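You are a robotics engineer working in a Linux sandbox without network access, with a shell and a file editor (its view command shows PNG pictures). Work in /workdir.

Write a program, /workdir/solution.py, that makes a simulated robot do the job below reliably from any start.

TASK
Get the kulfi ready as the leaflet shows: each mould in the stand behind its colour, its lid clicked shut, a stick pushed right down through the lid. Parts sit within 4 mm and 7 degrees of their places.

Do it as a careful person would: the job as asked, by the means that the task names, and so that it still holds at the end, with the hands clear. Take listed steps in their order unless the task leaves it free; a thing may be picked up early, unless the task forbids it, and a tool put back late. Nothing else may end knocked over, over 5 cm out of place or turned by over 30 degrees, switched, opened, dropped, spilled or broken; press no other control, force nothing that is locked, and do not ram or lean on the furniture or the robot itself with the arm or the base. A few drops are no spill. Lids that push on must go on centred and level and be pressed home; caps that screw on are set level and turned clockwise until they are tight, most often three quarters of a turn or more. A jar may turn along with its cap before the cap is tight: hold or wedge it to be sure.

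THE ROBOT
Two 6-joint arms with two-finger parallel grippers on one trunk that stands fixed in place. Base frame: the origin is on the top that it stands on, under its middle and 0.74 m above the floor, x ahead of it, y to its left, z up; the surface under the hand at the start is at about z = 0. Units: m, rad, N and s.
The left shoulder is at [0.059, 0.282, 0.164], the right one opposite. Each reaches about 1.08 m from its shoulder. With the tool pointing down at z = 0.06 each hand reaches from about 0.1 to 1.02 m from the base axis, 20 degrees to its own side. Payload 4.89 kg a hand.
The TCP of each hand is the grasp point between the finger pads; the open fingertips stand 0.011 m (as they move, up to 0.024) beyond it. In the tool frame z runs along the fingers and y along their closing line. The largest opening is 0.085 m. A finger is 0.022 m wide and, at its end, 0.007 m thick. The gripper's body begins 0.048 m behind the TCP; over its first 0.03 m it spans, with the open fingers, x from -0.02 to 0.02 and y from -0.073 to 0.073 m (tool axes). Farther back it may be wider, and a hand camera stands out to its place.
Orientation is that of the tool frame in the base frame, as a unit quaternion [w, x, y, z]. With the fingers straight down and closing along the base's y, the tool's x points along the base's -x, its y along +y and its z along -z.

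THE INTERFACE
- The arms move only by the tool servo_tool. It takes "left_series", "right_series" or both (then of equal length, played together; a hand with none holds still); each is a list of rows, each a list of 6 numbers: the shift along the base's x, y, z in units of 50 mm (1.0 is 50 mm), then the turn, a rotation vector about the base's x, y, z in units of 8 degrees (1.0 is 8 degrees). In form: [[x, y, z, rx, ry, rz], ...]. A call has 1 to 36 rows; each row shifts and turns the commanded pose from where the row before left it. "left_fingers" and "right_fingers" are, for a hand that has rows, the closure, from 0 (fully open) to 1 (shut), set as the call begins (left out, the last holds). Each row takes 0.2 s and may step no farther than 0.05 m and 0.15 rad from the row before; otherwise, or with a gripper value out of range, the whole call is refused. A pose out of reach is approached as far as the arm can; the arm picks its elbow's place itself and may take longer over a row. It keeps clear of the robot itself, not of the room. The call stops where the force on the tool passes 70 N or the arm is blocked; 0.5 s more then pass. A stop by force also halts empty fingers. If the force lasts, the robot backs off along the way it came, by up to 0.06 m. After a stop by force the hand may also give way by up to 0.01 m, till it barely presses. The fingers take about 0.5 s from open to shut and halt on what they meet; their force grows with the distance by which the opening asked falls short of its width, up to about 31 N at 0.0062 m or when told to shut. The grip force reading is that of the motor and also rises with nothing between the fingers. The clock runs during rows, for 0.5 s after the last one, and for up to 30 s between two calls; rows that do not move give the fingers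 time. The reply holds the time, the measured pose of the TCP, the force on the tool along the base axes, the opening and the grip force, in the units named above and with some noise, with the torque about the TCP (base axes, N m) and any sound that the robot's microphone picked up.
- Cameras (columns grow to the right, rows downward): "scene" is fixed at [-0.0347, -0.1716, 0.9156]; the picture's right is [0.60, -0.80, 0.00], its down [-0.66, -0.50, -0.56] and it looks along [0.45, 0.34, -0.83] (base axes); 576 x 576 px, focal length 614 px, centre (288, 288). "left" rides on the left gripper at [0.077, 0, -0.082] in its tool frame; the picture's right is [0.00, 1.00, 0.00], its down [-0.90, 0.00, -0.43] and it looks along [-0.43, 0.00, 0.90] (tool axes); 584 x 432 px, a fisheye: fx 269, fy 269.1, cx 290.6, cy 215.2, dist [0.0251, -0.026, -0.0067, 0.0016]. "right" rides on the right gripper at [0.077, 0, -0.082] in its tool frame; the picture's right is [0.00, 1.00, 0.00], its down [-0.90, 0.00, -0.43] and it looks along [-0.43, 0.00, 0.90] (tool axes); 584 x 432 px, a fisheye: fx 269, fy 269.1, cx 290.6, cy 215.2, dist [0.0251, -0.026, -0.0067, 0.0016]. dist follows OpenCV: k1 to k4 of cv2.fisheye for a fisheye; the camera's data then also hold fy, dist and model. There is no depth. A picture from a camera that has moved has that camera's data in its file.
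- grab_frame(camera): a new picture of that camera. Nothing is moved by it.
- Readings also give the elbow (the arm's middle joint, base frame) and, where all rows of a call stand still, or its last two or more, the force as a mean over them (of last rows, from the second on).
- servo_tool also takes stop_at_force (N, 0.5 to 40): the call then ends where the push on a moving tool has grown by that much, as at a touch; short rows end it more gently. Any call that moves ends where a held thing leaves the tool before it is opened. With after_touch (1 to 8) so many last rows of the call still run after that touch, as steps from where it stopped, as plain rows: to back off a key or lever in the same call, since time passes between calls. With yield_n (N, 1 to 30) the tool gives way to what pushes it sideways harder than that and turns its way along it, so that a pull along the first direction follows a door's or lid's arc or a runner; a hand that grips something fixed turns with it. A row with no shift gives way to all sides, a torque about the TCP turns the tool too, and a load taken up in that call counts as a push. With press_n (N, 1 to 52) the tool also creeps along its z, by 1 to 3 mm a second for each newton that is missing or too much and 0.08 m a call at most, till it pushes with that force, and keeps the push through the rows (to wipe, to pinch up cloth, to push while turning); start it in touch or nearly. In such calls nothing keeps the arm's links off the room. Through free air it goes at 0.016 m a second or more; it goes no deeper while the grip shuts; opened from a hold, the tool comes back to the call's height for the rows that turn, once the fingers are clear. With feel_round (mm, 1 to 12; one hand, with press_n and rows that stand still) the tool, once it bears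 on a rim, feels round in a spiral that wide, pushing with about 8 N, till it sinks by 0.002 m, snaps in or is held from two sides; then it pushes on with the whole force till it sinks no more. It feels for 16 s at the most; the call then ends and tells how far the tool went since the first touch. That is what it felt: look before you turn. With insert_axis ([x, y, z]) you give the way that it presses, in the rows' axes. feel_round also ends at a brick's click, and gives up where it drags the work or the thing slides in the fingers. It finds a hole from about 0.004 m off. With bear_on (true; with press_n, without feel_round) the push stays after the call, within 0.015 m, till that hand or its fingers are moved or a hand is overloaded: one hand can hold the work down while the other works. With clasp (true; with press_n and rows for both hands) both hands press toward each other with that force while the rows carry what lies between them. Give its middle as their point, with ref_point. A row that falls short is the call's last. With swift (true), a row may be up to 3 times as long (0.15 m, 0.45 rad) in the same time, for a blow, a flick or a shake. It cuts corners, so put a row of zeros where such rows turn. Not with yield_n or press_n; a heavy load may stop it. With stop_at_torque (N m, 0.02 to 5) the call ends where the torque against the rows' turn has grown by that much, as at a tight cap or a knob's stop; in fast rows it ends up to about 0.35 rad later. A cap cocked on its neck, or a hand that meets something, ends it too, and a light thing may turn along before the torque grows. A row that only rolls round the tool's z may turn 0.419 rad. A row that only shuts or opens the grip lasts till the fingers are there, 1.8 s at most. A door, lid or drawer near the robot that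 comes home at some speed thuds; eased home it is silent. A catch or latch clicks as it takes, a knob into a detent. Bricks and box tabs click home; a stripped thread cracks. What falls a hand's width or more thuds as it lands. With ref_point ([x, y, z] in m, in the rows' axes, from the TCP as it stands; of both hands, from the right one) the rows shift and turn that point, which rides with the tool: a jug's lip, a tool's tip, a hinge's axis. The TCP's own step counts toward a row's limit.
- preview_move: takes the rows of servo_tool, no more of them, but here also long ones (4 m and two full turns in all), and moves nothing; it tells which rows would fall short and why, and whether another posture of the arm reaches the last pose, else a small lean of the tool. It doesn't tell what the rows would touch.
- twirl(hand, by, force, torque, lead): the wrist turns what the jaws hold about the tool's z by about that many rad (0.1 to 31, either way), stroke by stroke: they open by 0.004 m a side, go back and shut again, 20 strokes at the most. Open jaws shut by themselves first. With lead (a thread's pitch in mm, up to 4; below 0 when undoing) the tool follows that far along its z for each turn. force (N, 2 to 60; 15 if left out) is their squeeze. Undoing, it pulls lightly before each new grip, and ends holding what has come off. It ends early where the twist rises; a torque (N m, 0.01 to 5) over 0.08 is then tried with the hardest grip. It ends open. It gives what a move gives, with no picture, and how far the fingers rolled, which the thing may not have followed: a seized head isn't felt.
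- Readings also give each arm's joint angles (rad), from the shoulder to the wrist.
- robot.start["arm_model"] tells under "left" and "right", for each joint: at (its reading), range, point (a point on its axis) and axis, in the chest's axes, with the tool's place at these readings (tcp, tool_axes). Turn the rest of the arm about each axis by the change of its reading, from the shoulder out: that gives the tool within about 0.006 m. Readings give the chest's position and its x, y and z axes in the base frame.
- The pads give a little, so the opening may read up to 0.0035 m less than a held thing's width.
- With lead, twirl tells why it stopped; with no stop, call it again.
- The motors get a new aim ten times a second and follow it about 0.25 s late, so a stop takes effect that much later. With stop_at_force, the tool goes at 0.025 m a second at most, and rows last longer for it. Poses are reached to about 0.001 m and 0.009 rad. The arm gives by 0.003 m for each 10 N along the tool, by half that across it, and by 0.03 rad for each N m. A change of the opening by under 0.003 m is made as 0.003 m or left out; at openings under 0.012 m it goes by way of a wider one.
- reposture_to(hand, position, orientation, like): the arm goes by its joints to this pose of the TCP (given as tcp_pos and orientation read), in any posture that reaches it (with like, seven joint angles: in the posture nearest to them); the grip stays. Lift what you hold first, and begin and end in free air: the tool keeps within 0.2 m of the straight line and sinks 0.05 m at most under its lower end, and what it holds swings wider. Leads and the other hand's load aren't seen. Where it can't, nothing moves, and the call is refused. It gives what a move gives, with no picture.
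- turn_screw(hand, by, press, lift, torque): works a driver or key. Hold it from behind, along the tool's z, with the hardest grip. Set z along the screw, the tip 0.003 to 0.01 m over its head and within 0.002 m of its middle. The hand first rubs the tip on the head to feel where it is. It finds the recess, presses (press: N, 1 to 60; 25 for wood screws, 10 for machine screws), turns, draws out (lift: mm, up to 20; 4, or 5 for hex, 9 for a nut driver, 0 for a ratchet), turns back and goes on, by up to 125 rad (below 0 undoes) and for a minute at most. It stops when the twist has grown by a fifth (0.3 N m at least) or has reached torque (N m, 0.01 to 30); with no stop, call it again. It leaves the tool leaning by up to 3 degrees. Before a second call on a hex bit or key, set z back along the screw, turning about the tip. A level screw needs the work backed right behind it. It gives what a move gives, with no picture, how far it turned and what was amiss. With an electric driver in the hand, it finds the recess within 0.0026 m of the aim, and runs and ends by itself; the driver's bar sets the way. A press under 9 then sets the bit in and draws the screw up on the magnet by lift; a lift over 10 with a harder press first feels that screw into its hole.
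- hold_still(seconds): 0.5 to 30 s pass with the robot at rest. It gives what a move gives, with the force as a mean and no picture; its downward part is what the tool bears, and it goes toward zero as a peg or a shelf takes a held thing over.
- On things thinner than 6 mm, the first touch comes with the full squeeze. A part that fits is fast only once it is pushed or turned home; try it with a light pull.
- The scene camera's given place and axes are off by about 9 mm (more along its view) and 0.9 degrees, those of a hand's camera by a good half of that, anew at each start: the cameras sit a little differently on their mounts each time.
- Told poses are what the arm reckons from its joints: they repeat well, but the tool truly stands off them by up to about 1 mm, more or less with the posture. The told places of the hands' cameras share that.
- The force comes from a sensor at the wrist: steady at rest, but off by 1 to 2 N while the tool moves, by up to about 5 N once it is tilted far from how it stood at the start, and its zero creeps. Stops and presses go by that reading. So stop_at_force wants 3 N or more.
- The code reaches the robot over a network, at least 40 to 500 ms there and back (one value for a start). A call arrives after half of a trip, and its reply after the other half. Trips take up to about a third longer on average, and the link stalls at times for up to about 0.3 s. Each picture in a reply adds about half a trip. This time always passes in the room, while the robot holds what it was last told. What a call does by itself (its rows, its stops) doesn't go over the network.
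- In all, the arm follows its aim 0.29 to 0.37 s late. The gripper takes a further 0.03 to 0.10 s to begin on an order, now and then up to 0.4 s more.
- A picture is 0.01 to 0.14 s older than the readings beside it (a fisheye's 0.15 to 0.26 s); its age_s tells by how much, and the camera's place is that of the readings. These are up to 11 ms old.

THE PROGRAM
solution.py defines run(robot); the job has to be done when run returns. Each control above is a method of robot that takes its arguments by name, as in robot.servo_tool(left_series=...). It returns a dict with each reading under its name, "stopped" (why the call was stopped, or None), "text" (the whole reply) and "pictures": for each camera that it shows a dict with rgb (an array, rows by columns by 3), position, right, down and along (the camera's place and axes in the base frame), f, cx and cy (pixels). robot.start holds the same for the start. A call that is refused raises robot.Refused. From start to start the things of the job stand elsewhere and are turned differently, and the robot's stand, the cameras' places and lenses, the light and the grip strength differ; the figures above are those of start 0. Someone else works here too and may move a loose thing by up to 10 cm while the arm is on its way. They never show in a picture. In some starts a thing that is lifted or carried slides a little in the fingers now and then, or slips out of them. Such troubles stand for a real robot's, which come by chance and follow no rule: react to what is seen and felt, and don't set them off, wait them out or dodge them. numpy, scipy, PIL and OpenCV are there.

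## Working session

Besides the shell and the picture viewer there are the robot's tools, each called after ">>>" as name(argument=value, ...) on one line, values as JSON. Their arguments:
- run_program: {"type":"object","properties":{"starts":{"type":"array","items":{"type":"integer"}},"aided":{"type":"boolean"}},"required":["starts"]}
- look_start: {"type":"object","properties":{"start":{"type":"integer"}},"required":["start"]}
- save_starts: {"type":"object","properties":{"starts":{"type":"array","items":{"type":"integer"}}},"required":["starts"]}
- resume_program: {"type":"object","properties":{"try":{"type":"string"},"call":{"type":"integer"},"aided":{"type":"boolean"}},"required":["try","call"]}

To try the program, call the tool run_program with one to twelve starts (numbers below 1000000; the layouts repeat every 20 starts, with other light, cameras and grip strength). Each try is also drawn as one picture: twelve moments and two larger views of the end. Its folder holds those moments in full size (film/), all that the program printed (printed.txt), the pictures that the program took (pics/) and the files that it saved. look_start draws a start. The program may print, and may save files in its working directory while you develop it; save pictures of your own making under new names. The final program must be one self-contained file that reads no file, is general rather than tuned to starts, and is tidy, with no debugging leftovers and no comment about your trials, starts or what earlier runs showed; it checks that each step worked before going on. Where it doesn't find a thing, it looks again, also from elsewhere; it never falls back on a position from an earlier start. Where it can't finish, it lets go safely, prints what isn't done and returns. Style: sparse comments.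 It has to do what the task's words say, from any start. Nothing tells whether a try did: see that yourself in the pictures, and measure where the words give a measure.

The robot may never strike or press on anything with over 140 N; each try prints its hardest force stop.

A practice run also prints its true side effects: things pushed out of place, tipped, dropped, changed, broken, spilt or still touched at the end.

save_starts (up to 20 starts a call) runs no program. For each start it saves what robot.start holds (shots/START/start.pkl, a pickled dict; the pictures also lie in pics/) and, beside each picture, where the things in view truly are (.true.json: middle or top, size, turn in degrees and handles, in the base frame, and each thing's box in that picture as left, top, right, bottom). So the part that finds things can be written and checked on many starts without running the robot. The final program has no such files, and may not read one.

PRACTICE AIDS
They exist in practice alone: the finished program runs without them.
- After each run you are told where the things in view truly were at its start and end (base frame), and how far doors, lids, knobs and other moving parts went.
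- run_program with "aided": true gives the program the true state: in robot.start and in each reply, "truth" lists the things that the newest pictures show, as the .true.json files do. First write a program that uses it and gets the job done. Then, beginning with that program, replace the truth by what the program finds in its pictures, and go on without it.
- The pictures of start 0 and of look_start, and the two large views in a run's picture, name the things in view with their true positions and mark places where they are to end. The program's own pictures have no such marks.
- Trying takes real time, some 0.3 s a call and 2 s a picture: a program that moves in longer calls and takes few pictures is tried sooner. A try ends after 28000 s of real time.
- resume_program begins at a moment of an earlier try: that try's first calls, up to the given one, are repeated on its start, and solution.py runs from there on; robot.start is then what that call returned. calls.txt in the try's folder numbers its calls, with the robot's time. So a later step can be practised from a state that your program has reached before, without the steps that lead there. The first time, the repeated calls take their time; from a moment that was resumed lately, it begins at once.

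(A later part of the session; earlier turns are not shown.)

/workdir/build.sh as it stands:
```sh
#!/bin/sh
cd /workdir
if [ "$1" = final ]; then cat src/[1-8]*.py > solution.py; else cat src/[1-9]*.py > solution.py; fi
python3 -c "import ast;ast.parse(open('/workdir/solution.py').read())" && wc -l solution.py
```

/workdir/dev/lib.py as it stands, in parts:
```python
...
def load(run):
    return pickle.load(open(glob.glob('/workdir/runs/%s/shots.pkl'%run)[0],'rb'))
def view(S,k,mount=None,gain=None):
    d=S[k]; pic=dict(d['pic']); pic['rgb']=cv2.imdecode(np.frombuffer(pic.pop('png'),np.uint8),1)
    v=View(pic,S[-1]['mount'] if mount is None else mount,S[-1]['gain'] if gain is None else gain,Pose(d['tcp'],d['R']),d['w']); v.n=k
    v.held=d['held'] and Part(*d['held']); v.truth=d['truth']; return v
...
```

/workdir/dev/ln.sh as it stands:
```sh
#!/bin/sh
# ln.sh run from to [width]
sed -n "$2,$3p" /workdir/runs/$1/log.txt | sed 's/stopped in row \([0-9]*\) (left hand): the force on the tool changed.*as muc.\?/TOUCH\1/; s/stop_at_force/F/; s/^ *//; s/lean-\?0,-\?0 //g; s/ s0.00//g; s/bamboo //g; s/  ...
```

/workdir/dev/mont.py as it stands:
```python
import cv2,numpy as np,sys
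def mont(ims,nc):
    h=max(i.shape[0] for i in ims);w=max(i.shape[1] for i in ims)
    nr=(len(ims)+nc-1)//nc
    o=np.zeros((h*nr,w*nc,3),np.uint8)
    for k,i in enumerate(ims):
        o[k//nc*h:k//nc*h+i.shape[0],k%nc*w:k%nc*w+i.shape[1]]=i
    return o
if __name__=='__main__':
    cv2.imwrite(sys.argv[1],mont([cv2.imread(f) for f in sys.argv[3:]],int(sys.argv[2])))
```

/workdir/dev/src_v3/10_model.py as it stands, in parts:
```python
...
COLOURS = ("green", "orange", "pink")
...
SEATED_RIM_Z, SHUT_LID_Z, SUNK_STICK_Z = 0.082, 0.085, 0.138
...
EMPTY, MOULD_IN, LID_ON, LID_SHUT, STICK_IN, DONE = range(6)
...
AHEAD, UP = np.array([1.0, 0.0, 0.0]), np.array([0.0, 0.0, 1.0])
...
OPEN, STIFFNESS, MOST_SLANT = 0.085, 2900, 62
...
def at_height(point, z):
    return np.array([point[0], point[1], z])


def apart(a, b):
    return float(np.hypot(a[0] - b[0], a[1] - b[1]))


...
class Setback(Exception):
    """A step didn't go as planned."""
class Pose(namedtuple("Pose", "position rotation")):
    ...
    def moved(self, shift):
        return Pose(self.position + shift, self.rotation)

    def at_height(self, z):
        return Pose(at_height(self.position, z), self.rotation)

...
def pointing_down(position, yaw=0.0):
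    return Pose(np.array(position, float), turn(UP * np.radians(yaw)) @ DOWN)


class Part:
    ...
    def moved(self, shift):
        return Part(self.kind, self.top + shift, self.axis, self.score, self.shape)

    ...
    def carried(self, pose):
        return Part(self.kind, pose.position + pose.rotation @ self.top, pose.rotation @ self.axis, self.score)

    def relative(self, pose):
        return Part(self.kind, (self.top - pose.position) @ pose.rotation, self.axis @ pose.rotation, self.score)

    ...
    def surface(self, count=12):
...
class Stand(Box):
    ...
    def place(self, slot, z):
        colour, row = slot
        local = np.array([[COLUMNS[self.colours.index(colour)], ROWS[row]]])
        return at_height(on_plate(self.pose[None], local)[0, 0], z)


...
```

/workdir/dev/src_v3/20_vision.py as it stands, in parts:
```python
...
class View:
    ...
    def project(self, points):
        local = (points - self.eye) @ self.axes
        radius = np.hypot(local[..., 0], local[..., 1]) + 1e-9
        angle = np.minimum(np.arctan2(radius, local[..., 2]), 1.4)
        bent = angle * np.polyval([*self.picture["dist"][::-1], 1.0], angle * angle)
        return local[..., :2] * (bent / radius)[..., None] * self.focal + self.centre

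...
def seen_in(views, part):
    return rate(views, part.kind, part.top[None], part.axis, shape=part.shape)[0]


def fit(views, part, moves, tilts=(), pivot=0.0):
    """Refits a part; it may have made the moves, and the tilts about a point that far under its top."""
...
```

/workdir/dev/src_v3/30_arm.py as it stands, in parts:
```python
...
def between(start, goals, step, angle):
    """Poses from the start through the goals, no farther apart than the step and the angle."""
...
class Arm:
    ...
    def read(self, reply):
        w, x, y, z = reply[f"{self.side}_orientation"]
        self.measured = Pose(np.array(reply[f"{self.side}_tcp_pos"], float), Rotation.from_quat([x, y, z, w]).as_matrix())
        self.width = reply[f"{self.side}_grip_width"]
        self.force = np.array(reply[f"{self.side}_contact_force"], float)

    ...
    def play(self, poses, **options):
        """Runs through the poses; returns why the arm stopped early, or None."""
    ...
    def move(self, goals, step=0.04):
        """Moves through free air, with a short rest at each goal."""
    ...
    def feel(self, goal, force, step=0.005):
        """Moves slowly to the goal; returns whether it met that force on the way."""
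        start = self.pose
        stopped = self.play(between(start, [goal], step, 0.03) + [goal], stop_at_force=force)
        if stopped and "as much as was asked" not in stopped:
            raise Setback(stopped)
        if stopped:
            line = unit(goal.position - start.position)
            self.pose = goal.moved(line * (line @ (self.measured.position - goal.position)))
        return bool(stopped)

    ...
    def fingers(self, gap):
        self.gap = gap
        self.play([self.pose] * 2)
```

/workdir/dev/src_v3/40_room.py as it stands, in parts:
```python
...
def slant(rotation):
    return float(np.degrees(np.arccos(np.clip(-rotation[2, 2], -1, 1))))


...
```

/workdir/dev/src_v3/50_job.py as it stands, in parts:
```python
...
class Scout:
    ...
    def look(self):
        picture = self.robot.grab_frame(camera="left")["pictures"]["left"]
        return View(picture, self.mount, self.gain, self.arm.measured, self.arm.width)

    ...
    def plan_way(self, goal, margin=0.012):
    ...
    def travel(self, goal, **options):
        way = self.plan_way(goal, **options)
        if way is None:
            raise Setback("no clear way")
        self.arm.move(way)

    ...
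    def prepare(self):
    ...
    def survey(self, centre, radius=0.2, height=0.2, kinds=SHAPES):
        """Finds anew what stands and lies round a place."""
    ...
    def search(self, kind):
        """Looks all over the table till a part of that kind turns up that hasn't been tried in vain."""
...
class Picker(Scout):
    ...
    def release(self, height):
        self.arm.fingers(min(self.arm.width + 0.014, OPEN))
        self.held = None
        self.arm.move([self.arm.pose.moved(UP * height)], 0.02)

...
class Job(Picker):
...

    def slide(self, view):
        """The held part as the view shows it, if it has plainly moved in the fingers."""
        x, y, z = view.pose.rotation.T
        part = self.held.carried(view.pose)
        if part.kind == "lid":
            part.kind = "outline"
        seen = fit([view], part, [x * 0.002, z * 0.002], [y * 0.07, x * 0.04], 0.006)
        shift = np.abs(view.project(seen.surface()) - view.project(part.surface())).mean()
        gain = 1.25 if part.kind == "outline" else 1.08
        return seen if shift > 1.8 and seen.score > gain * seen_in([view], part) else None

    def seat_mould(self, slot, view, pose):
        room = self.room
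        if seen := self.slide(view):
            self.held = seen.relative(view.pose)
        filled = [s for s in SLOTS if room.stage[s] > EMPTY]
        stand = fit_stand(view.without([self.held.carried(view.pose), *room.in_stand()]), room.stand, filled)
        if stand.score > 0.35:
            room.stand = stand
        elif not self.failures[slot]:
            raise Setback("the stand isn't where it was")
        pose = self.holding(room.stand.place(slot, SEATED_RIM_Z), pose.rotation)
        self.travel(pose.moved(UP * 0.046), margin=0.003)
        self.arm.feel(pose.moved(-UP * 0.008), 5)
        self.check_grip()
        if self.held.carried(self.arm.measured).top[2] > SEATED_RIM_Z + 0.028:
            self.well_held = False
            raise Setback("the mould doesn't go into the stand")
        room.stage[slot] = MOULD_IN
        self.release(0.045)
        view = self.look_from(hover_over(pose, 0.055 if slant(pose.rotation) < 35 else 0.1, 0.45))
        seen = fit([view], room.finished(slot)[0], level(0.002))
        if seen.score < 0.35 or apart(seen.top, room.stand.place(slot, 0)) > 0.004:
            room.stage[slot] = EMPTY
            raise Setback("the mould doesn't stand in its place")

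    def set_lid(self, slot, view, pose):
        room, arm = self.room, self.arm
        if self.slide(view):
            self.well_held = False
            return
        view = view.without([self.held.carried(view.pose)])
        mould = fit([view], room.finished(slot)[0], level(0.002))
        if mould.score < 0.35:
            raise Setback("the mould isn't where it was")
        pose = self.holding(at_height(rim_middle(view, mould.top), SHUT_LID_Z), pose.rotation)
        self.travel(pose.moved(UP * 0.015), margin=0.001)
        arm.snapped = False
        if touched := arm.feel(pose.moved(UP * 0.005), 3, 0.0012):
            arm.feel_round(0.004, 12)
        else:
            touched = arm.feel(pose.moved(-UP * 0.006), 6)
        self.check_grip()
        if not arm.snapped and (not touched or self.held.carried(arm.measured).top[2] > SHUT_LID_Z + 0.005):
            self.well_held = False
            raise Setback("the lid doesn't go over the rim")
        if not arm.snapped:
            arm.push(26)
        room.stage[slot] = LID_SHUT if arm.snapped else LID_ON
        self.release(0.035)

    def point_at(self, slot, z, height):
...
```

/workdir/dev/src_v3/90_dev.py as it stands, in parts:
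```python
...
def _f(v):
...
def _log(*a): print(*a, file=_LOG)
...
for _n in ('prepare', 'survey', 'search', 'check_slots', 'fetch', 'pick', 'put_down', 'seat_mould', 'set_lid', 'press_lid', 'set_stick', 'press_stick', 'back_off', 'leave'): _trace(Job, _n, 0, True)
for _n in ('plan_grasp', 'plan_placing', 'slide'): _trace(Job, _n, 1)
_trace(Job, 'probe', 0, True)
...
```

```bash
cd /workdir && for r in 016_start7 016_start10 016_start21 016_start23 016_start32 016_start34 015_start3; do echo $r $(grep -c snap runs/$r/log.txt) $(grep -c ">> press_lid" runs/$r/log.txt) $(grep snap runs/$r/log.txt | sed 's/.*F\[[^,]*,[^,]*, \([^]]*\)\].*/\1/' | tr '\n' ' ') slides $(grep "slide .*-> [a-z]" runs/$r/log.txt | wc -l) putdown $(grep -c ">> put_down" runs/$r/log.txt); done
```

```text
016_start7 6 2 20.1 25.4 28.6 21.7 21.7 19.8 slides 0 putdown 0
016_start10 6 1 23.0 23.7 23.5 23.8 27.0 0.1 slides 0 putdown 0
016_start21 6 2 23.0 23.4 22.7 22.3 25.2 26.1 slides 1 putdown 0
016_start23 6 2 21.8 20.8 29.0 29.0 19.1 21.2 slides 1 putdown 0
016_start32 6 1 23.4 23.0 28.3 22.9 22.5 23.3 slides 0 putdown 0
016_start34 6 3 27.2 20.9 25.7 19.7 20.2 27.5 slides 1 putdown 2
015_start3 6 1 29.0 24.1 -0.9 24.3 22.3 22.0 slides 1 putdown 0
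```

```bash
cd /workdir && for r in 016_start10 015_start3; do n=$(grep -n snap runs/$r/log.txt | grep -v "g4[0-9] F\[[^]]*, [12][0-9]\.[0-9]\]\|g3[0-9] F\[[^]]*, [123][0-9]\.[0-9]\]" | head -1 | cut -d: -f1); dev/ln.sh $r $((n-5)) $((n+12)) 150; echo; done; python3 - <<'E'
import pickle
for r in ('015_start1','016_start10','015_start3'):
    S=pickle.load(open(f'/workdir/runs/{r}/shots.pkl','rb'))
    lids={}
    for d in S[-12:]:
        for t in d['truth'] or []:
            if 'lid' in t['name']: lids[tuple(round(c,2) for c in t['centre'][:2])]=t
    print(r)
    for t in lids.values(): print('  ',{k:v for k,v in t.items() if k not in('box','name')})
E
```

```text
slide [V48] -> None 
fit [[V48], pink[(305.7 121.4 82.0) L]] -> pink[(306.9 122.6 82.0) L s0.62] 
rim_middle [V48, (306.9 122.6 82.0)] -> (306.0 122.5 82.0) 
#289 t361 rows6  -> (304.8 123.0 110.1) w48.0 g43 F[-0.3, 0.6, 1.1]  
#290 t364 rows10 {'F': 3} -> (305.0 122.9 100.2) w48.0 g44 F[0.2, 0.6, 0.9]  
#291 t365 rows4 {'F': 6} -> (305.1 122.4 96.3) w48.0 g44 F[0.3, -0.2, 0.1] TOUCH4 snap
#292 t366 rows2  -> (305.1 122.4 97.3) w62.0 g0 F[0.0, 0.6, 0.5]  
#293 t368 rows4  -> (304.8 122.3 131.6) w62.0 g0 F[0.2, 0.6, 0.2]  
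== ADVANCE call 293 ('orange', 0) 333333  [12, 12, 12, 12, 12]
>> fetch [stick] call 293
plan_grasp [stick[(426.5 28.0 119.0) L s0.85]] -> G[P[(426.5 28.0 107.2) tw60] lean0 d12 gap25] 
>> pick [G[P[(426.5 28.0 107.2) tw60] lean0 d12 gap25], []] call 294
#296 t371 rows8  -> (426.3 27.9 151.3) w24.8 g0 F[-0.4, 1.1, -0.1]  
LOOK V49 P[(426.3 27.9 151.3) tw3]  stick [0.427, 0.029, 0.064] t0 z[0.009, 0.119] | stick [0.427, -0.007, 0.064] t0 z[0.009, 0.119]
#299 t374 rows10  -> (426.4 27.9 151.3) w24.8 g0 F[-0.3, 0.6, 0.4]  
LOOK V50 P[(426.4 27.9 151.3) tw60]  stick [0.427, 0.029, 0.064] t0 z[0.009, 0.119] | stick [0.427, -0.007, 0.064] t0 z[0.009, 0.119]
fit [[V49, V50], stick[(426.5 28.0 119.0) L s0.85]] -> stick[(428.6 30.3 119.0) L s0.82] 
#302 t376 rows5  -> (428.1 30.3 151.3) w24.8 g0 F[-0.5, 0.4, 0.4]  

slide [V47] -> None 
fit [[V47], green[(273.2 233.1 82.0) L]] -> green[(271.6 233.2 82.0) L s0.73] 
rim_middle [V47, (271.6 233.2 82.0)] -> (271.7 233.6 82.0) 
#321 t351 rows6  -> (271.3 233.3 109.8) w48.0 g45 F[-0.1, 0.5, -0.2]  
#322 t354 rows10 {'F': 3} -> (271.2 233.1 99.5) w48.0 g44 F[0.0, 0.7, -0.1]  
#323 t355 rows4 {'F': 6} -> (271.6 233.1 95.6) w48.0 g44 F[-0.1, 0.7, -0.9] TOUCH3 snap
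#324 t356 rows2  -> (271.6 233.1 95.6) w62.0 g0 F[-0.3, 0.7, 0.0]  
#325 t358 rows4  -> (271.4 232.9 130.7) w62.0 g0 F[0.1, 0.1, 0.2]  
== ADVANCE call 325 ('green', 1) 313311  [12, 12, 12, 12, 12]
>> fetch [lid] call 325
plan_grasp [lid[(159.1 -111.9 22.0) L s0.86]] -> G[P[(159.1 -111.9 31.9) tw0] lean0 d6 gap68] 
>> pick [G[P[(159.1 -111.9 31.9) tw0] lean0 d6 gap68], []] call 326
#328 t362 rows14  -> (194.3 -111.5 62.4) w68.0 g0 F[-0.2, 1.1, 0.4]  
LOOK V48 P[(194.3 -111.5 62.4) tw0]  mould lid [0.159, -0.111, 0.016] t0 z[0.009, 0.022] | mould lid [0.159, -0.191, 0.016] t0 z[0.009, 0.022]
fit [[V48], lid[(159.1 -111.9 22.0) L s0.86]] -> lid[(158.6 -111.8 22.0) L s0.83] 
#331 t364 rows5  -> (158.3 -111.3 54.9) w68.0 g0 F[0.2, 0.3, 0.3]  
#332 t366 rows6 {'F': 5} -> (158.3 -111.1 31.8) w68.0 g0 F[0.7, 0.0, -0.1]  
LOOK V49 P[(158.3 -111.1 31.8) tw0]  mould lid [0.159, -0.111, 0.016] t0 z[0.009, 0.022] | mould lid [0.159, -0.191, 0.016] t0 z[0.009, 0.022]

015_start1
   {'centre': [0.317, 0.207, 0.08], 'size': [0.048, 0.048, 0.013], 'yaw': 90.0, 'tilt': 0, 'foot_top_z': [0.073, 0.086]}
   {'centre': [0.32, 0.281, 0.079], 'size': [0.048, 0.048, 0.013], 'yaw': 120.0, 'tilt': 0, 'foot_top_z': [0.072, 0.085]}
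   {'centre': [0.314, 0.132, 0.079], 'size': [0.048, 0.048, 0.013], 'yaw': 90.0, 'tilt': 0, 'foot_top_z': [0.072, 0.085]}
   {'centre': [0.388, 0.204, 0.079], 'size': [0.048, 0.048, 0.013], 'yaw': 90.0, 'tilt': 0, 'foot_top_z': [0.072, 0.085]}
   {'centre': [0.392, 0.279, 0.079], 'size': [0.048, 0.048, 0.013], 'yaw': 120.0, 'tilt': 0, 'foot_top_z': [0.072, 0.085]}
   {'centre': [0.386, 0.129, 0.079], 'size': [0.048, 0.048, 0.013], 'yaw': 90.0, 'tilt': 0, 'foot_top_z': [0.072, 0.085]}
016_start10
   {'centre': [0.295, 0.196, 0.079], 'size': [0.048, 0.048, 0.013], 'yaw': 60.0, 'tilt': 0, 'foot_top_z': [0.072, 0.085]}
   {'centre': [0.285, 0.271, 0.079], 'size': [0.048, 0.048, 0.013], 'yaw': 75.0, 'tilt': 0, 'foot_top_z': [0.072, 0.085]}
   {'centre': [0.306, 0.122, 0.079], 'size': [0.048, 0.048, 0.013], 'yaw': 76.0, 'tilt': 0, 'foot_top_z': [0.072, 0.085]}
015_start3
   {'centre': [0.196, 0.163, 0.079], 'size': [0.048, 0.048, 0.013], 'yaw': 90.0, 'tilt': 0, 'foot_top_z': [0.072, 0.085]}
   {'centre': [0.199, 0.239, 0.079], 'size': [0.048, 0.048, 0.013], 'yaw': 60.0, 'tilt': 0, 'foot_top_z': [0.072, 0.085]}
   {'centre': [0.191, 0.088, 0.079], 'size': [0.048, 0.048, 0.013], 'yaw': 15.0, 'tilt': 0, 'foot_top_z': [0.072, 0.085]}
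   {'centre': [0.268, 0.158, 0.079], 'size': [0.048, 0.048, 0.013], 'yaw': 90.0, 'tilt': 0, 'foot_top_z': [0.072, 0.085]}
```

```bash
cd /workdir && echo "015_start1 236" > dev/resume.txt && cat > dev/extra.py <<'E'
def _work(self):
    self.prepare()
    arm = self.arm
    top = self.room.stand.place(('orange', 1), SHUT_LID_Z)
    arm.fingers(0.06)
    pose = pointing_down(at_height(top, 0.0955))
    arm.move([pose.moved(UP * 0.03)]); arm.feel(pose, 5); arm.fingers(0.0)
    arm.move([pose.moved(UP * 0.025)], 0.01); self.look()
    for t in _state['truth']:
        if np.hypot(t['centre'][0] - top[0], t['centre'][1] - top[1]) < 0.02: print(t['name'], t['centre'], t['foot_top_z'])
    arm.feel(pose, 5); arm.fingers(0.06); arm.move([pose.moved(UP * 0.05)])
Job.work = _work
Job.leave = lambda self: None
E
./build.sh
```

```text
1814 solution.py
```

>>> resume_program(try="015_start1", call=236, aided=true)

```text
start 1: the program ran to its end; ended at 397 s after 9 calls; force stops 0; side effects: none; picture: runs/017_start1/film.png
truly, at the start (base frame, m): kulfi stand middle [0.344, 0.206, 0.022], turned -92.0 degrees; green mould middle [0.399, 0.485, 0.046], turned -81.0 degrees; bamboo stick middle [0.427, 0.029, 0.064], turned -90.0 degrees; green mould middle [0.279, 0.544, 0.046], turned -81.0 degrees; bamboo stick middle [0.427, -0.007, 0.064], turned -90.0 degrees; orange mould middle [0.301, 0.393, 0.046], turned -81.0 degrees; bamboo stick middle [0.427, -0.043, 0.064], turned -90.0 degrees; orange mould middle [0.388, 0.56, 0.046], turned -81.0 degrees; bamboo stick middle [0.427, -0.079, 0.064], turned -90.0 degrees; pink mould middle [0.29, 0.468, 0.046], turned -81.0 degrees; bamboo stick middle [0.427, -0.115, 0.064], turned -90.0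 degrees; pink mould middle [0.41, 0.41, 0.046], turned -81.0 degrees; bamboo stick middle [0.427, -0.151, 0.064], turned -90.0 degrees; mould lid middle [0.259, 0.019, 0.016], turned 90.0 degrees; mould lid middle [0.259, -0.061, 0.016], turned 90.0 degrees; mould lid middle [0.259, -0.141, 0.016], turned 90.0 degrees
truly, at the end (base frame, m): kulfi stand middle [0.345, 0.206, 0.022], turned -92.0 degrees; green mould middle [0.391, 0.279, 0.045], turned -77.0 degrees; bamboo stick middle [0.427, 0.029, 0.064], turned -90.0 degrees; green mould middle [0.32, 0.282, 0.045], turned -81.0 degrees; bamboo stick middle [0.427, -0.007, 0.064], turned -90.0 degrees; orange mould middle [0.388, 0.204, 0.045], turned -65.0 degrees; bamboo stick middle [0.427, -0.043, 0.064], turned -90.0 degrees; orange mould middle [0.317, 0.206, 0.045], turned -82.0 degrees; bamboo stick middle [0.427, -0.079, 0.064], turned -90.0 degrees; pink mould middle [0.314, 0.133, 0.045], turned -81.0 degrees; bamboo stick middle [0.427, -0.115, 0.064], turned -90.0 degrees; pink mould middle [0.385, 0.13, 0.045], turned -82.0 degrees; bamboo stick middle [0.427, -0.151, 0.064], turned -90.0 degrees; mould lid middle [0.317, 0.207, 0.08], turned 90.0 degrees; mould lid middle [0.259, -0.061, 0.016], turned 90.0 degrees; mould lid middle [0.259, -0.141, 0.016], turned 90.0 degrees
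orange mould [0.317, 0.207, 0.069] [0.032, 0.107]
mould lid [0.317, 0.208, 0.104] [0.097, 0.111]
not done: green place 1: no lid; green place 2: no lid; orange place 1: no stick; orange place 2: no stick; pink place 1: no lid; pink place 2: no lid
```

```bash
cd /workdir && rm dev/extra.py; cat > dev/tr.sh <<'E'
#!/bin/sh
# tr.sh run : log round troubles, without plain moves
python3 - "$@" <<'P'
import sys,re
L=open('/workdir/runs/%s/log.txt'%sys.argv[1]).read().split('\n')
w=int(sys.argv[2]) if len(sys.argv)>2 else 200
blocks=[];cur=[]
for i,l in enumerate(L):
    if l.startswith('== ADV'): blocks.append(cur);cur=[]
    cur.append((i+1,l))
blocks.append(cur)
for b in blocks:
    t='\n'.join(l for _,l in b)
    if re.search(r'!!|>> survey.*\n(.*\n)*.*find_parts|put_down|slide .*-> [a-z]|Traceback',t):
        for i,l in b:
            l=l.strip()
            if l.startswith('#') and not re.search(r'stopped|thud|snap|press_n',l): continue
            if re.match(r'preview|survey  ->|find_parts  -> \[\]|fit_stand|!! |>> back_off|>> fetch|>> pick|stick_end|>> check_slots|text',l): continue
            l=re.sub(r'stopped in row (\d+) \(left hand\): the force on the tool changed.*as muc.?',r'TOUCH\1',l)
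            for a,c in (('stop_at_force','F'),(' s0.00',''),('bamboo ',''),('held None',''),('mould lid','lid'),(' mould',''),('stopped in row','STOP'),(' (left hand): the held thing left the tool',' LOST')): l=l.replace(a,c)
            l=re.sub(r'lean-?0,-?0 ','',l)
            if l.startswith('LOOK'): l=l.split(' | ')[0]
            print(i,l[:w])
P
E
chmod +x dev/tr.sh; dev/tr.sh 016_start34; dev/tr.sh 016_start23
```

```text
103 == ADVANCE call 89 ('green', 1) 101100  [12, 12, 12, 12, 12]
105 plan_grasp [green[(294.4 541.6 83.0) L s0.69]] -> G[P[(294.4 541.6 79.2) tw-0] lean0 d4 gap62]
108 LOOK V19 P[(328.9 540.9 123.4) tw0]  green [0.295, 0.54, 0.046] t0 z[0.009, 0.083]
109 fit [[V19], green[(294.4 541.6 83.0) L s0.69]] -> green[(294.1 541.0 83.0) L s0.76]
112 LOOK V20 P[(294.2 541.3 78.9) tw0]  green [0.295, 0.54, 0.046] t0 z[0.009, 0.083]
113 fit [[V19, V20], green[(294.1 541.0 83.0) L s0.76]] -> green[(293.9 541.2 83.0) L s0.68]
116 plan_placing [[green, 1]] -> [P[(315.5 273.4 138.2) tw-0], P[(315.5 273.4 78.2) tw-0]]
118 LOOK V21 P[(315.6 273.7 137.9) tw0] held green[(0.3 -0.0 -3.8) t180/-180] green [0.316, 0.274, 0.085] t1 z[0.047, 0.122]
119 >> seat_mould [[green, 1], V21, P[(315.5 273.4 78.2) tw-0]] call 103
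120 slide [V21] -> green[(311.6 273.5 141.9) t3/-28 s0.56]
123 #106 t139 rows14 {'F': 5} -> (319.8 274.4 123.3) w40.5 g36 F[0.0, -0.3, -1.1] TOUCH4
125 !!! the doesn't go into the stand
129 >> survey [(319.2 273.5 174.3)] call 108
131 LOOK V22 P[(319.9 273.9 200.2) tw90] held green[(4.0 -0.2 -4.0) t177/-149 s0.56] green [0.32, 0.272, 0.158] t1 z[0.121, 0.196]
133 LOOK V23 P[(319.8 273.8 199.9) tw0] held green[(4.0 -0.2 -4.0) t177/-149 s0.56] green [0.319, 0.273, 0.158] t1 z[0.121, 0.196]
135 LOOK V24 P[(319.7 273.6 200.5) tw-90] held green[(4.0 -0.2 -4.0) t177/-149 s0.56] green [0.32, 0.275, 0.159] t1 z[0.121, 0.196]
139 find_parts  -> [pink[(243.9 342.6 32.9) t85/-109 s0.69], pink[(379.8 375.3 83.0) L s0.61]] 4.3s
141 find_parts  -> [stick[(279.3 232.5 49.3) t79/86 s0.38], stick[(268.5 247.1 43.6) t90/85 s0.36]] 3.8s
143 fit [[V22, V23, V24], green[(387.2 267.7 82.0) L]] -> green[(387.2 268.0 82.0) L s0.67]
144 fit [[V22, V23, V24], orange[(380.8 193.0 82.0) L]] -> orange[(380.5 192.9 82.0) L s0.70]
145 fit [[V22, V23, V24], orange[(309.1 199.1 82.0) L]] -> orange[(308.7 199.4 82.0) L s0.74]
147 == ADVANCE call 117 ('green', 1) 101100 held green[(4.0 -0.2 -4.0) t177/-149 s0.56] [11, 12, 12, 12, 12]
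148 >> put_down [] call 117
149 plan_grasp [green[(290.0 500.0 83.0) L]] -> G[P[(290.0 500.0 79.2) tw0] lean0 d4 gap62]
151 #122 t177 rows22 {'F': 4} -> (294.8 499.9 89.0) w40.5 g36 F[0.2, 0.2, 0.6] TOUCH15
180 == ADVANCE call 146 ('pink', 1) 101110  [10, 12, 12, 12, 12]
194 plan_grasp [pink[(243.9 342.6 32.9) t85/-109 s0.69]] -> G[P[(245.3 346.4 43.9) lean0,16 tw70] lean90 d4 gap62]
195 >> survey [(256.1 377.4 29.7), 0.09, 0.1216, [pink]] call 159
197 LOOK V29 P[(255.7 376.6 121.4) tw-90]  pink [0.256, 0.376, 0.027] t85 z[-0.002, 0.056]
201 LOOK V30 P[(256.6 376.8 121.2) tw-0]  pink [0.256, 0.376, 0.027] t85 z[-0.002, 0.056]
205 LOOK V31 P[(256.8 376.5 121.1) tw90]  pink [0.256, 0.376, 0.027] t85 z[-0.002, 0.056]
206 find_parts  -> [pink[(242.7 343.1 31.6) t85/-111 s0.70]] 3.7s
220 plan_grasp [pink[(242.7 343.1 31.6) t85/-111 s0.70]] -> G[P[(244.1 346.8 42.6) lean1,16 tw69] lean90 d4 gap62]
223 LOOK V32 P[(246.8 379.3 92.7) lean1,16 tw69]  pink [0.256, 0.376, 0.027] t85 z[-0.002, 0.056]
224 fit_freely [[V29, V30, V31, V32], pink[(242.7 343.1 31.6) t85/-111 s0.70]] -> pink[(243.0 343.0 31.2) t85/-110 s0.70]
227 LOOK V33 P[(244.7 346.2 42.4) lean0,16 tw69]  pink [0.256, 0.376, 0.027] t85 z[-0.002, 0.056]
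228 fit_freely [[V29, V30, V31, V32, V33], pink[(243.0 343.0 31.2) t85/-110 s0.70]] -> pink[(243.7 342.8 32.0) t85/-109 s0.65]
231 plan_placing [[pink, 1]] -> None
232 >> put_down [] call 194
242 plan_grasp [pink[(293.1 380.0 29.9) t85/180]] -> None
253 plan_grasp [pink[(343.1 370.0 29.9) t85/180]] -> None
262 plan_grasp [pink[(298.1 398.4 29.8) t85/150]] -> None
273 plan_grasp [pink[(353.1 420.0 29.9) t85/180]] -> None
282 plan_grasp [pink[(353.1 450.0 29.9) t85/180]] -> None
291 plan_grasp [pink[(348.1 388.4 29.8) t85/150]] -> None
300 plan_grasp [pink[(363.1 460.0 29.9) t85/180]] -> None
301 plan_grasp [pink[(308.1 438.4 29.8) t85/150]] -> None
310 plan_grasp [pink[(308.1 401.6 29.9) t85/-150]] -> None
314 plan_grasp [pink[(311.6 411.9 29.8) t85/120]] -> G[P[(313.5 408.6 42.9) lean-29,-1 tw125] lean60 d4 gap62]
316 #280 t255 rows22 {'F': 4} -> (312.7 408.8 43.3) w42.8 g38 F[0.8, 0.5, 0.1] TOUCH19
319 == ADVANCE call 282 ('pink', 1) 101110  [10, 12, 11, 12, 12]
324 plan_grasp [pink[(311.6 411.9 29.8) t85/120]] -> G[P[(313.5 408.6 42.9) lean-29,-1 tw125] lean60 d4 gap62]
325 >> survey [(330.0 380.0 26.8), 0.09, 0.119, [pink]] call 286
327 LOOK V34 P[(329.7 380.0 118.7) tw-90]  pink [0.331, 0.381, 0.028] t84 z[-0.006, 0.061]
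329 LOOK V35 P[(329.5 380.0 119.1) tw-0]  pink [0.331, 0.381, 0.028] t84 z[-0.006, 0.061]
331 LOOK V36 P[(329.5 380.1 118.9) tw90]  pink [0.331, 0.381, 0.028] t84 z[-0.006, 0.061]
332 find_parts  -> [pink[(315.4 415.0 33.2) t83/116 s0.66]] 3.3s
337 plan_grasp [pink[(315.4 415.0 33.2) t83/116 s0.66]] -> G[P[(317.1 411.5 43.8) lean-27,2 tw121] lean60 d4 gap62]
340 LOOK V37 P[(297.7 420.6 94.1) lean-27,1 tw121]  pink [0.331, 0.381, 0.028] t84 z[-0.006, 0.061]
341 fit_freely [[V34, V35, V36, V37], pink[(315.4 415.0 33.2) t83/116 s0.66]] -> pink[(315.5 415.1 33.2) t84/116 s0.66]
344 LOOK V38 P[(317.0 411.1 43.6) lean-27,1 tw121]  pink [0.331, 0.381, 0.028] t84 z[-0.006, 0.061]
345 fit_freely [[V34, V35, V36, V37, V38], pink[(315.5 415.1 33.2) t84/116 s0.66]] -> pink[(315.9 415.4 32.6) t83/115 s0.63]
348 plan_placing [[pink, 1]] -> [P[(291.3 124.5 139.1) lean0,-60 tw0], P[(291.3 124.5 79.1) lean0,-60 tw0]]
350 LOOK V39 P[(290.2 125.3 138.8) lean-0,-60 tw-0] held pink[(-8.0 -0.0 8.0) t120/-180] pink [0.302, 0.124, 0.103] t2 z[0.065, 0.141]
351 >> seat_mould [[pink, 1], V39, P[(291.3 124.5 79.1) lean0,-60 tw0]] call 312
352 slide [V39] -> None
355 #315 t298 rows12 {'F': 5} -> (291.8 124.6 80.9) w41.6 g38 F[-0.3, -0.8, -1.1] TOUCH11
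359 LOOK V40 P[(340.4 125.2 179.1) lean-0,-60 tw-0]  pink [0.374, 0.117, 0.045] t0 z[0.008, 0.082]
360 fit [[V40], pink[(302.3 124.7 82.0) L]] -> pink[(301.3 124.0 82.0) L s0.63]
184 == ADVANCE call 166 ('pink', 0) 111100  [12, 12, 12, 12, 12]
186 plan_grasp [pink[(314.1 359.6 83.0) L s0.59]] -> G[P[(314.1 359.6 79.2) tw-0] lean0 d4 gap62]
189 LOOK V23 P[(348.5 359.0 123.3) tw0]  pink [0.313, 0.359, 0.046] t0 z[0.009, 0.083]
190 fit [[V23], pink[(314.1 359.6 83.0) L s0.59]] -> pink[(313.3 360.6 83.0) L s0.74]
193 LOOK V24 P[(313.2 360.7 78.7) tw0]  pink [0.313, 0.359, 0.046] t0 z[0.009, 0.083]
194 fit [[V23, V24], pink[(313.3 360.6 83.0) L s0.74]] -> pink[(313.2 360.6 83.0) L s0.65]
197 plan_placing [[pink, 0]] -> [P[(262.8 85.4 138.0) tw0], P[(262.8 85.4 78.0) tw0]]
198 #179 t169 rows17  -> (335.4 247.8 152.2) w0.0 g26 F[1.1, 0.8, 1.2] STOP 7 LOST; the comman
199 !!! STOP 7 LOST; the commanded pose is now the measured one
204 >> survey [(335.3 247.7 202.4)] call 182
206 LOOK V25 P[(335.2 247.8 200.0) tw90]  green [0.271, 0.235, 0.045] t0 z[0.008, 0.082]
208 LOOK V26 P[(335.1 247.6 199.6) tw0]  green [0.271, 0.235, 0.045] t0 z[0.008, 0.082]
210 LOOK V27 P[(335.1 247.5 199.9) tw-90]  green [0.271, 0.235, 0.045] t0 z[0.008, 0.082]
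211 find_parts  -> [pink[(308.3 439.3 34.8) t82/95 s0.73], pink[(201.7 435.0 83.0) L s0.55]] 3.5s
215 == ADVANCE call 191 ('pink', 1) 111100  [12, 12, 11, 12, 12]
230 plan_grasp [pink[(201.7 435.0 83.0) L s0.55]] -> G[P[(201.7 435.0 79.1) lean0,30 tw-0] lean30 d4 gap62]
233 LOOK V28 P[(212.7 434.8 122.9) lean0,30 tw-0]  pink [0.202, 0.434, 0.046] t0 z[0.009, 0.083]
234 fit [[V28], pink[(201.7 435.0 83.0) L s0.55]] -> pink[(202.8 434.8 83.0) L s0.74]
237 LOOK V29 P[(202.8 434.6 78.8) lean0,30 tw0]  pink [0.202, 0.434, 0.046] t0 z[0.009, 0.083]
238 fit [[V28, V29], pink[(202.8 434.8 83.0) L s0.74]] -> pink[(203.2 434.8 83.0) L s0.71]
241 plan_placing [[pink, 1]] -> [P[(190.7 89.6 138.0) lean8,29 tw-15], P[(190.7 89.6 78.0) lean8,29 tw-15]]
243 LOOK V30 P[(191.4 90.0 138.4) lean8,29 tw-15] held pink[(1.6 0.0 -3.7) t150/0] pink [0.19, 0.09, 0.106] t1 z[0.068, 0.143]
244 >> seat_mould [[pink, 1], V30, P[(190.7 89.6 78.0) lean8,29 tw-15]] call 218
245 slide [V30] -> pink[(191.7 90.2 139.9) t3/112 s0.58]
248 #221 t223 rows12 {'F': 5} -> (190.9 89.0 88.3) w42.0 g30 F[0.6, -0.9, -1.0] TOUCH10
252 LOOK V31 P[(200.7 89.6 135.8) lean10,30 tw-14]  pink [0.191, 0.089, 0.045] t0 z[0.008, 0.082]
253 fit [[V31], pink[(191.2 89.8 82.0) L]] -> pink[(192.7 89.1 82.0) L s0.63]
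254 == ADVANCE call 226 ('pink', 0) 111101  [12, 12, 12, 12, 12]
256 plan_grasp [pink[(308.3 439.3 34.8) t82/95 s0.73]] -> G[P[(308.7 435.5 36.4) lean-37,-3 tw-85] lean45 d4 gap62]
257 >> survey [(311.7 402.8 29.8), 0.09, 0.1201, [pink]] call 227
259 LOOK V32 P[(312.0 402.7 120.6) tw-90]  pink [0.311, 0.402, 0.028] t84 z[-0.004, 0.06]
261 LOOK V33 P[(312.0 402.7 120.4) tw0]  pink [0.311, 0.402, 0.028] t84 z[-0.004, 0.06]
263 LOOK V34 P[(311.9 402.7 120.1) tw90]  pink [0.311, 0.402, 0.028] t84 z[-0.004, 0.06]
264 find_parts  -> [pink[(308.5 439.4 33.1) t84/95 s0.70]] 3.2s
266 plan_grasp [pink[(308.5 439.4 33.1) t84/95 s0.70]] -> G[P[(308.8 435.5 36.2) lean-39,-4 tw-85] lean45 d4 gap62]
269 LOOK V35 P[(315.2 385.5 94.1) lean-39,-4 tw-85]  pink [0.311, 0.402, 0.028] t84 z[-0.004, 0.06]
270 fit_freely [[V32, V33, V34, V35], pink[(308.5 439.4 33.1) t84/95 s0.70]] -> pink[(308.7 439.6 33.0) t83/95 s0.70]
273 LOOK V36 P[(308.6 435.3 35.0) lean-38,-3 tw-85]  pink [0.311, 0.402, 0.028] t84 z[-0.004, 0.06]
274 fit_freely [[V32, V33, V34, V35, V36], pink[(308.7 439.6 33.0) t83/95 s0.70]] -> pink[(308.8 439.5 32.3) t84/95 s0.68]
277 plan_placing [[pink, 0]] -> [P[(265.4 83.2 138.4) lean32,32 tw-45], P[(265.4 83.2 78.4) lean32,32 tw-45]]
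279 LOOK V37 P[(266.0 83.2 137.9) lean33,32 tw-45] held pink[(4.9 0.0 -0.1) t134/-0] pink [0.263, 0.086, 0.104] t0 z[0.066, 0.141]
280 >> seat_mould [[pink, 0], V37, P[(265.4 83.2 78.4) lean32,32 tw-45]] call 250
281 slide [V37] -> None
284 #253 t274 rows12 {'F': 5} -> (265.7 83.1 79.7) w42.0 g31 F[2.2, -0.6, 0.8] TOUCH11
288 LOOK V38 P[(264.0 85.2 178.4) lean33,32 tw-45]  pink [0.263, 0.086, 0.045] t0 z[0.008, 0.082]
289 fit [[V38], pink[(263.1 85.4 82.0) L]] -> pink[(264.3 85.9 82.0) L s0.72]
```

```bash
cd /workdir && cat dev/slides.py | head -40; du -sh runs; df -h /workdir | tail -1
```

```text
from lib import *
NAME={'lid':'mould lid','stick':'bamboo stick'}
for run in sys.argv[1:]:
  for r in sorted(glob.glob('runs/'+run)):
    S=load(r[5:]); out=[]; n=0; last=None
    for k,d in enumerate(S):
        if d['held'] and d['truth'] and (k==0 or not S[k-1]['held']):
            p=Part(*d['held']).carried(Pose(d['tcp'],d['R'])); n+=1
            T=[t for t in d['truth'] if t['name']==NAME.get(p.kind,p.kind+' mould')]
            t=min(T,key=lambda t:np.linalg.norm(t['centre']-p.middle)) if T else None
            if t is None or (p.kind=='lid' and np.linalg.norm(t['centre']-p.middle)>0.03 and d['w']>0.01): continue
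            e=(t['centre']-p.middle)@d['R']*1e3
            if np.abs(e).max()>3 or abs(t['tilt']-p.tilt)>2: out.append('V%d %s e%s tilt %s/%.0f w%.1f'%(k,p.kind,e.round(1),t['tilt'],p.tilt,d['w']*1e3))
    print(r,n,out)
2.3G	runs
/dev/vda        252G  3.8G   78G   5% /
```

```bash
cd /workdir && python3 dev/slides.py '00*' '01[0-6]*' 2>&1 | grep -v "\[\]$" | cut -c1-900
```

```text
Traceback (most recent call last):
  File "/workdir/dev/slides.py", line 5, in <module>
    S=load(r[5:]); out=[]; n=0; last=None
  File "/workdir/dev/lib.py", line 14, in load
    return pickle.load(open(glob.glob('/workdir/runs/%s/shots.pkl'%run)[0],'rb'))
                            ~~~~~~~~~~~~~~~~~~~~~~~~~~~~~~~~~~~~~~~~~~~^^^
IndexError: list index out of range
```

```bash
cd /workdir && sed -i "s|    S=load(r\[5:\]); out|    if not glob.glob(r+'/shots.pkl'): continue\n    S=load(r[5:]); out|" dev/slides.py && python3 dev/slides.py '009*' '01[0-6]*' 2>&1 | grep -v "\[\]$" | cut -c1-900
```

```text
runs/009_start9 18 ['V70 stick e[ 4.1 -0.  -0.2] tilt 1/0 w5.3']
runs/010_start21 15 ['V65 stick e[-3.  -0.4 -0. ] tilt 0/0 w5.3']
runs/010_start23 10 ['V40 lid e[ 0.3  0.  -3.3] tilt 7/0 w48.8']
runs/010_start32 15 ['V62 stick e[ 3.6  0.6 -0.1] tilt 1/0 w5.3']
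runs/010_start37 15 ['V69 stick e[-3.2 -0.4  0. ] tilt 0/0 w5.1']
runs/013_start52 8 ['V69 stick e[ 3.6  0.1 -0.2] tilt 1/0 w5.1']
runs/015_start1 18 ['V36 orange e[0.1 0.8 1.4] tilt 3/0 w42.9']
runs/015_start3 18 ['V84 stick e[-0.5  0.4 21. ] tilt 0/0 w5.3']
runs/016_start23 18 ['V60 stick e[ 3.7  0.6 -0.4] tilt 1/0 w5.2', 'V66 stick e[3.7 0.2 0.2] tilt 0/0 w5.2', 'V72 stick e[ 4.2 -0.1 -0.6] tilt 0/0 w5.2', 'V78 stick e[ 3.3 -0.3 -0.2] tilt 0/0 w5.2']
runs/016_start34 19 ['V21 green e[-0.6  0.5 19.7] tilt 1/0 w41.6']
```

```bash
cd /workdir && cat > dev/f7.py <<'E'
from lib import *
for run in sys.argv[1:]:
  for r in sorted(glob.glob('runs/'+run)):
    if not glob.glob(r+'/shots.pkl'): continue
    S=load(r[5:])
    for k,d in enumerate(S):
        if d['held'] and d['held'][0] in COLOURS and d['truth'] and not S[k-1]['held']:
            v=view(S,k); p=v.held.carried(v.pose)
            T=[t for t in d['truth'] if t['name']==p.kind+' mould']
            t=min(T,key=lambda t:np.linalg.norm(t['centre']-p.middle))
            x,y,z=v.pose.rotation.T
            fits=[fit([v],p.moved(-UP*s),[x*0.002,z*0.002],[y*0.07,x*0.04],0.006) for s in (0,0.01,0.02)]
            b=max(fits,key=lambda f:f.score); s0=seen_in([v],p)
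            shift=np.abs(v.project(b.surface())-v.project(p.surface())).mean()
            if shift>1.5 or np.linalg.norm(t['centre']-p.middle)>0.0025:
                print(r[5:],k,p.kind,'slant%.0f'%slant(v.pose.rotation),'s0 %.2f'%s0,['%.2f'%f.score for f in fits],'px%.1f'%shift,'nom',(t['centre']-p.middle)*1e3,'fit',(t['centre']-b.middle)*1e3,'tilt',t['tilt'],'%.0f'%b.tilt)
E
python3 dev/f7.py '010*' '01[56]*' | cut -c1-200
```

```text
010_start23 13 green slant30 s0 0.52 ['0.65', '0.56', '0.56'] px3.1 nom [-0.57 -0.19  2.57] fit [ 2.02  0.96 -1.52] tilt 1 4
010_start23 17 orange slant31 s0 0.59 ['0.69', '0.67', '0.53'] px3.3 nom [-0.1   0.01 -1.16] fit [1.65 1.53 0.34] tilt 1 5
010_start23 27 pink slant30 s0 0.51 ['0.61', '0.44', '0.51'] px2.4 nom [-0.88  0.47  3.4 ] fit [ 0.59  1.9  -0.37] tilt 2 3
010_start24 29 pink slant0 s0 0.73 ['0.75', '0.43', '0.46'] px0.3 nom [ 2.4  -0.4  -0.82] fit [ 2.75 -0.41 -0.8 ] tilt 1 0
010_start26 21 orange slant15 s0 0.59 ['0.61', '0.58', '0.44'] px0.8 nom [-1.18 -0.24  2.84] fit [ 0.15 -0.75  1.22] tilt 1 0
010_start28 13 green slant30 s0 0.77 ['0.81', '0.61', '0.58'] px2.4 nom [-0.49 -1.08  1.73] fit [-2.35 -2.24  0.89] tilt 2 5
010_start32 30 pink slant30 s0 0.43 ['0.68', '0.50', '0.44'] px3.3 nom [-0.97 -0.31  2.38] fit [ 2.84 -0.57 -0.3 ] tilt 0 3
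010_start39 29 pink slant14 s0 0.63 ['0.67', '0.68', '0.48'] px0.8 nom [-2.39  0.14  1.56] fit [-1.17  0.45 -0.03] tilt 0 1
015_start1 36 orange slant45 s0 0.59 ['0.70', '0.67', '0.47'] px1.8 nom [ 0.95  0.79 -1.04] fit [ 1.03  0.26 -1.5 ] tilt 3 4
015_start3 9 orange slant30 s0 0.78 ['0.82', '0.77', '0.58'] px1.7 nom [0.27 0.48 0.4 ] fit [ 1.57 -0.04  0.2 ] tilt 1 3
015_start3 30 pink slant30 s0 0.48 ['0.75', '0.66', '0.47'] px3.9 nom [-0.99  0.67 -0.1 ] fit [ 3.08 -0.68 -2.23] tilt 1 4
016_start21 37 orange slant45 s0 0.37 ['0.74', '0.75', '0.59'] px3.0 nom [-1.71  0.1   0.17] fit [ 1.16 -0.57  4.23] tilt 1 2
016_start23 30 pink slant30 s0 0.45 ['0.58', '0.59', '0.46'] px2.2 nom [-1.81 -0.02  0.6 ] fit [-3.06  1.38  3.42] tilt 1 3
016_start23 37 pink slant46 s0 0.65 ['0.70', '0.56', '0.51'] px2.4 nom [-0.62  0.37 -0.53] fit [-0.09  2.    1.03] tilt 0 4
016_start34 21 green slant0 s0 0.34 ['0.56', '0.60', '0.60'] px12.1 nom [  0.68   0.43 -19.7 ] fit [ 1.17 -0.56 -0.94] tilt 1 2
016_start34 39 pink slant60 s0 0.52 ['0.70', '0.52', '0.52'] px1.5 nom [ 0.98 -1.19 -1.72] fit [ 1.1  -0.99 -0.71] tilt 2 4
```

```bash
cd /workdir && python3 - <<'E'
def rep(a,b,cnt=1):
    global s
    assert s.count(a)>=1, a
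    s=s.replace(a,b,cnt)
p='src/50_job.py'; s=open(p).read()
i=s.index('    def slide(self, view):'); j=s.index('    def seat_mould(')
s=s[:i]+'''    def lid_has_slid(self, view):
        """Whether the held lid's outline shows plainly elsewhere than where it was gripped."""
        x, y, z = view.pose.rotation.T
        lid = self.held.carried(view.pose)
        lid.kind = "outline"
        seen = fit([view], lid, [x * 0.002, z * 0.002], [y * 0.07, x * 0.04], 0.006)
        shift = np.abs(view.project(seen.surface()) - view.project(lid.surface())).mean()
        return shift > 1.8 and seen.score > 1.25 * seen_in([view], lid)

'''+s[j:]
rep('''        if seen := self.slide(view):
            self.held = seen.relative(view.pose)
''','')
rep("if self.slide(view):","if self.lid_has_slid(view):")
rep("self.travel(pose.moved(UP * 0.046), margin=0.003)","self.travel(pose.at_height(view.pose.position[2]), margin=0.003)")
rep('''        room.stage[slot] = LID_SHUT if arm.snapped else LID_ON
        self.release(0.035)
''','''        room.stage[slot] = LID_ON
        self.release(0.035)
        if arm.snapped:
            room.stage[slot] = LID_SHUT
''')
open(p,'w').write(s)
p='src/90_dev.py'; s=open(p).read()
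rep("'plan_placing', 'slide')","'plan_placing', 'lid_has_slid')")
open(p,'w').write(s)
E
sed -i 's/slide \.\*-> \[a-z\]/has_slid .*-> True/' dev/tr.sh
cat > dev/extra_drops.py <<'E'
import json as _json
_cfg = _json.load(open('/workdir/dev/drops.json'))
_state['limit'] = _cfg['limit']
_rng = [None]; _dropped = Counter()
_travel0 = Job.travel
def _travel(self, goal, **o):
    if _rng[0] is None: _rng[0] = np.random.default_rng(int(abs(self.mount[0]) * 1e8) + _cfg['seed'])
    rng = _rng[0]
    if self.held and not o and apart(goal.position, self.arm.pose.position) > 0.08 and not getattr(self, '_in_survey', 0):
        group = 'mould' if self.held.kind in COLOURS else self.held.kind
        if _dropped[group] < _cfg['most'] and not _dropped[self.slot, group] and rng.random() < _cfg[group]:
            way = self.plan_way(goal)
            if way:
                _dropped[group] += 1; _dropped[self.slot, group] += 1
                poses, start = [], self.arm.pose
                for g in way: poses += between(start, [g], 0.04, 0.13) + [g]; start = g
                k = int(rng.integers(1, len(poses) - 1))
                self.arm.play(poses[:k])
                _log('!!! INJECT DROP', self.held.kind, _f(self.held.carried(self.arm.measured)))
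                self.arm.gap = min(self.arm.width + 0.008, OPEN)
                self.arm.play(poses[k:k + 2])
                self.arm.fingers(0.0)
                raise Setback('injected drop of ' + self.held.kind)
    return _travel0(self, goal, **o)
Job.travel = _travel
E
cp dev/extra_drops.py dev/extra.py; echo '{"limit": 2200, "seed": 0, "most": 3, "mould": 0.5, "lid": 0.5, "stick": 0.5}' > dev/drops.json; ./build.sh
```

```text
1812 solution.py
```

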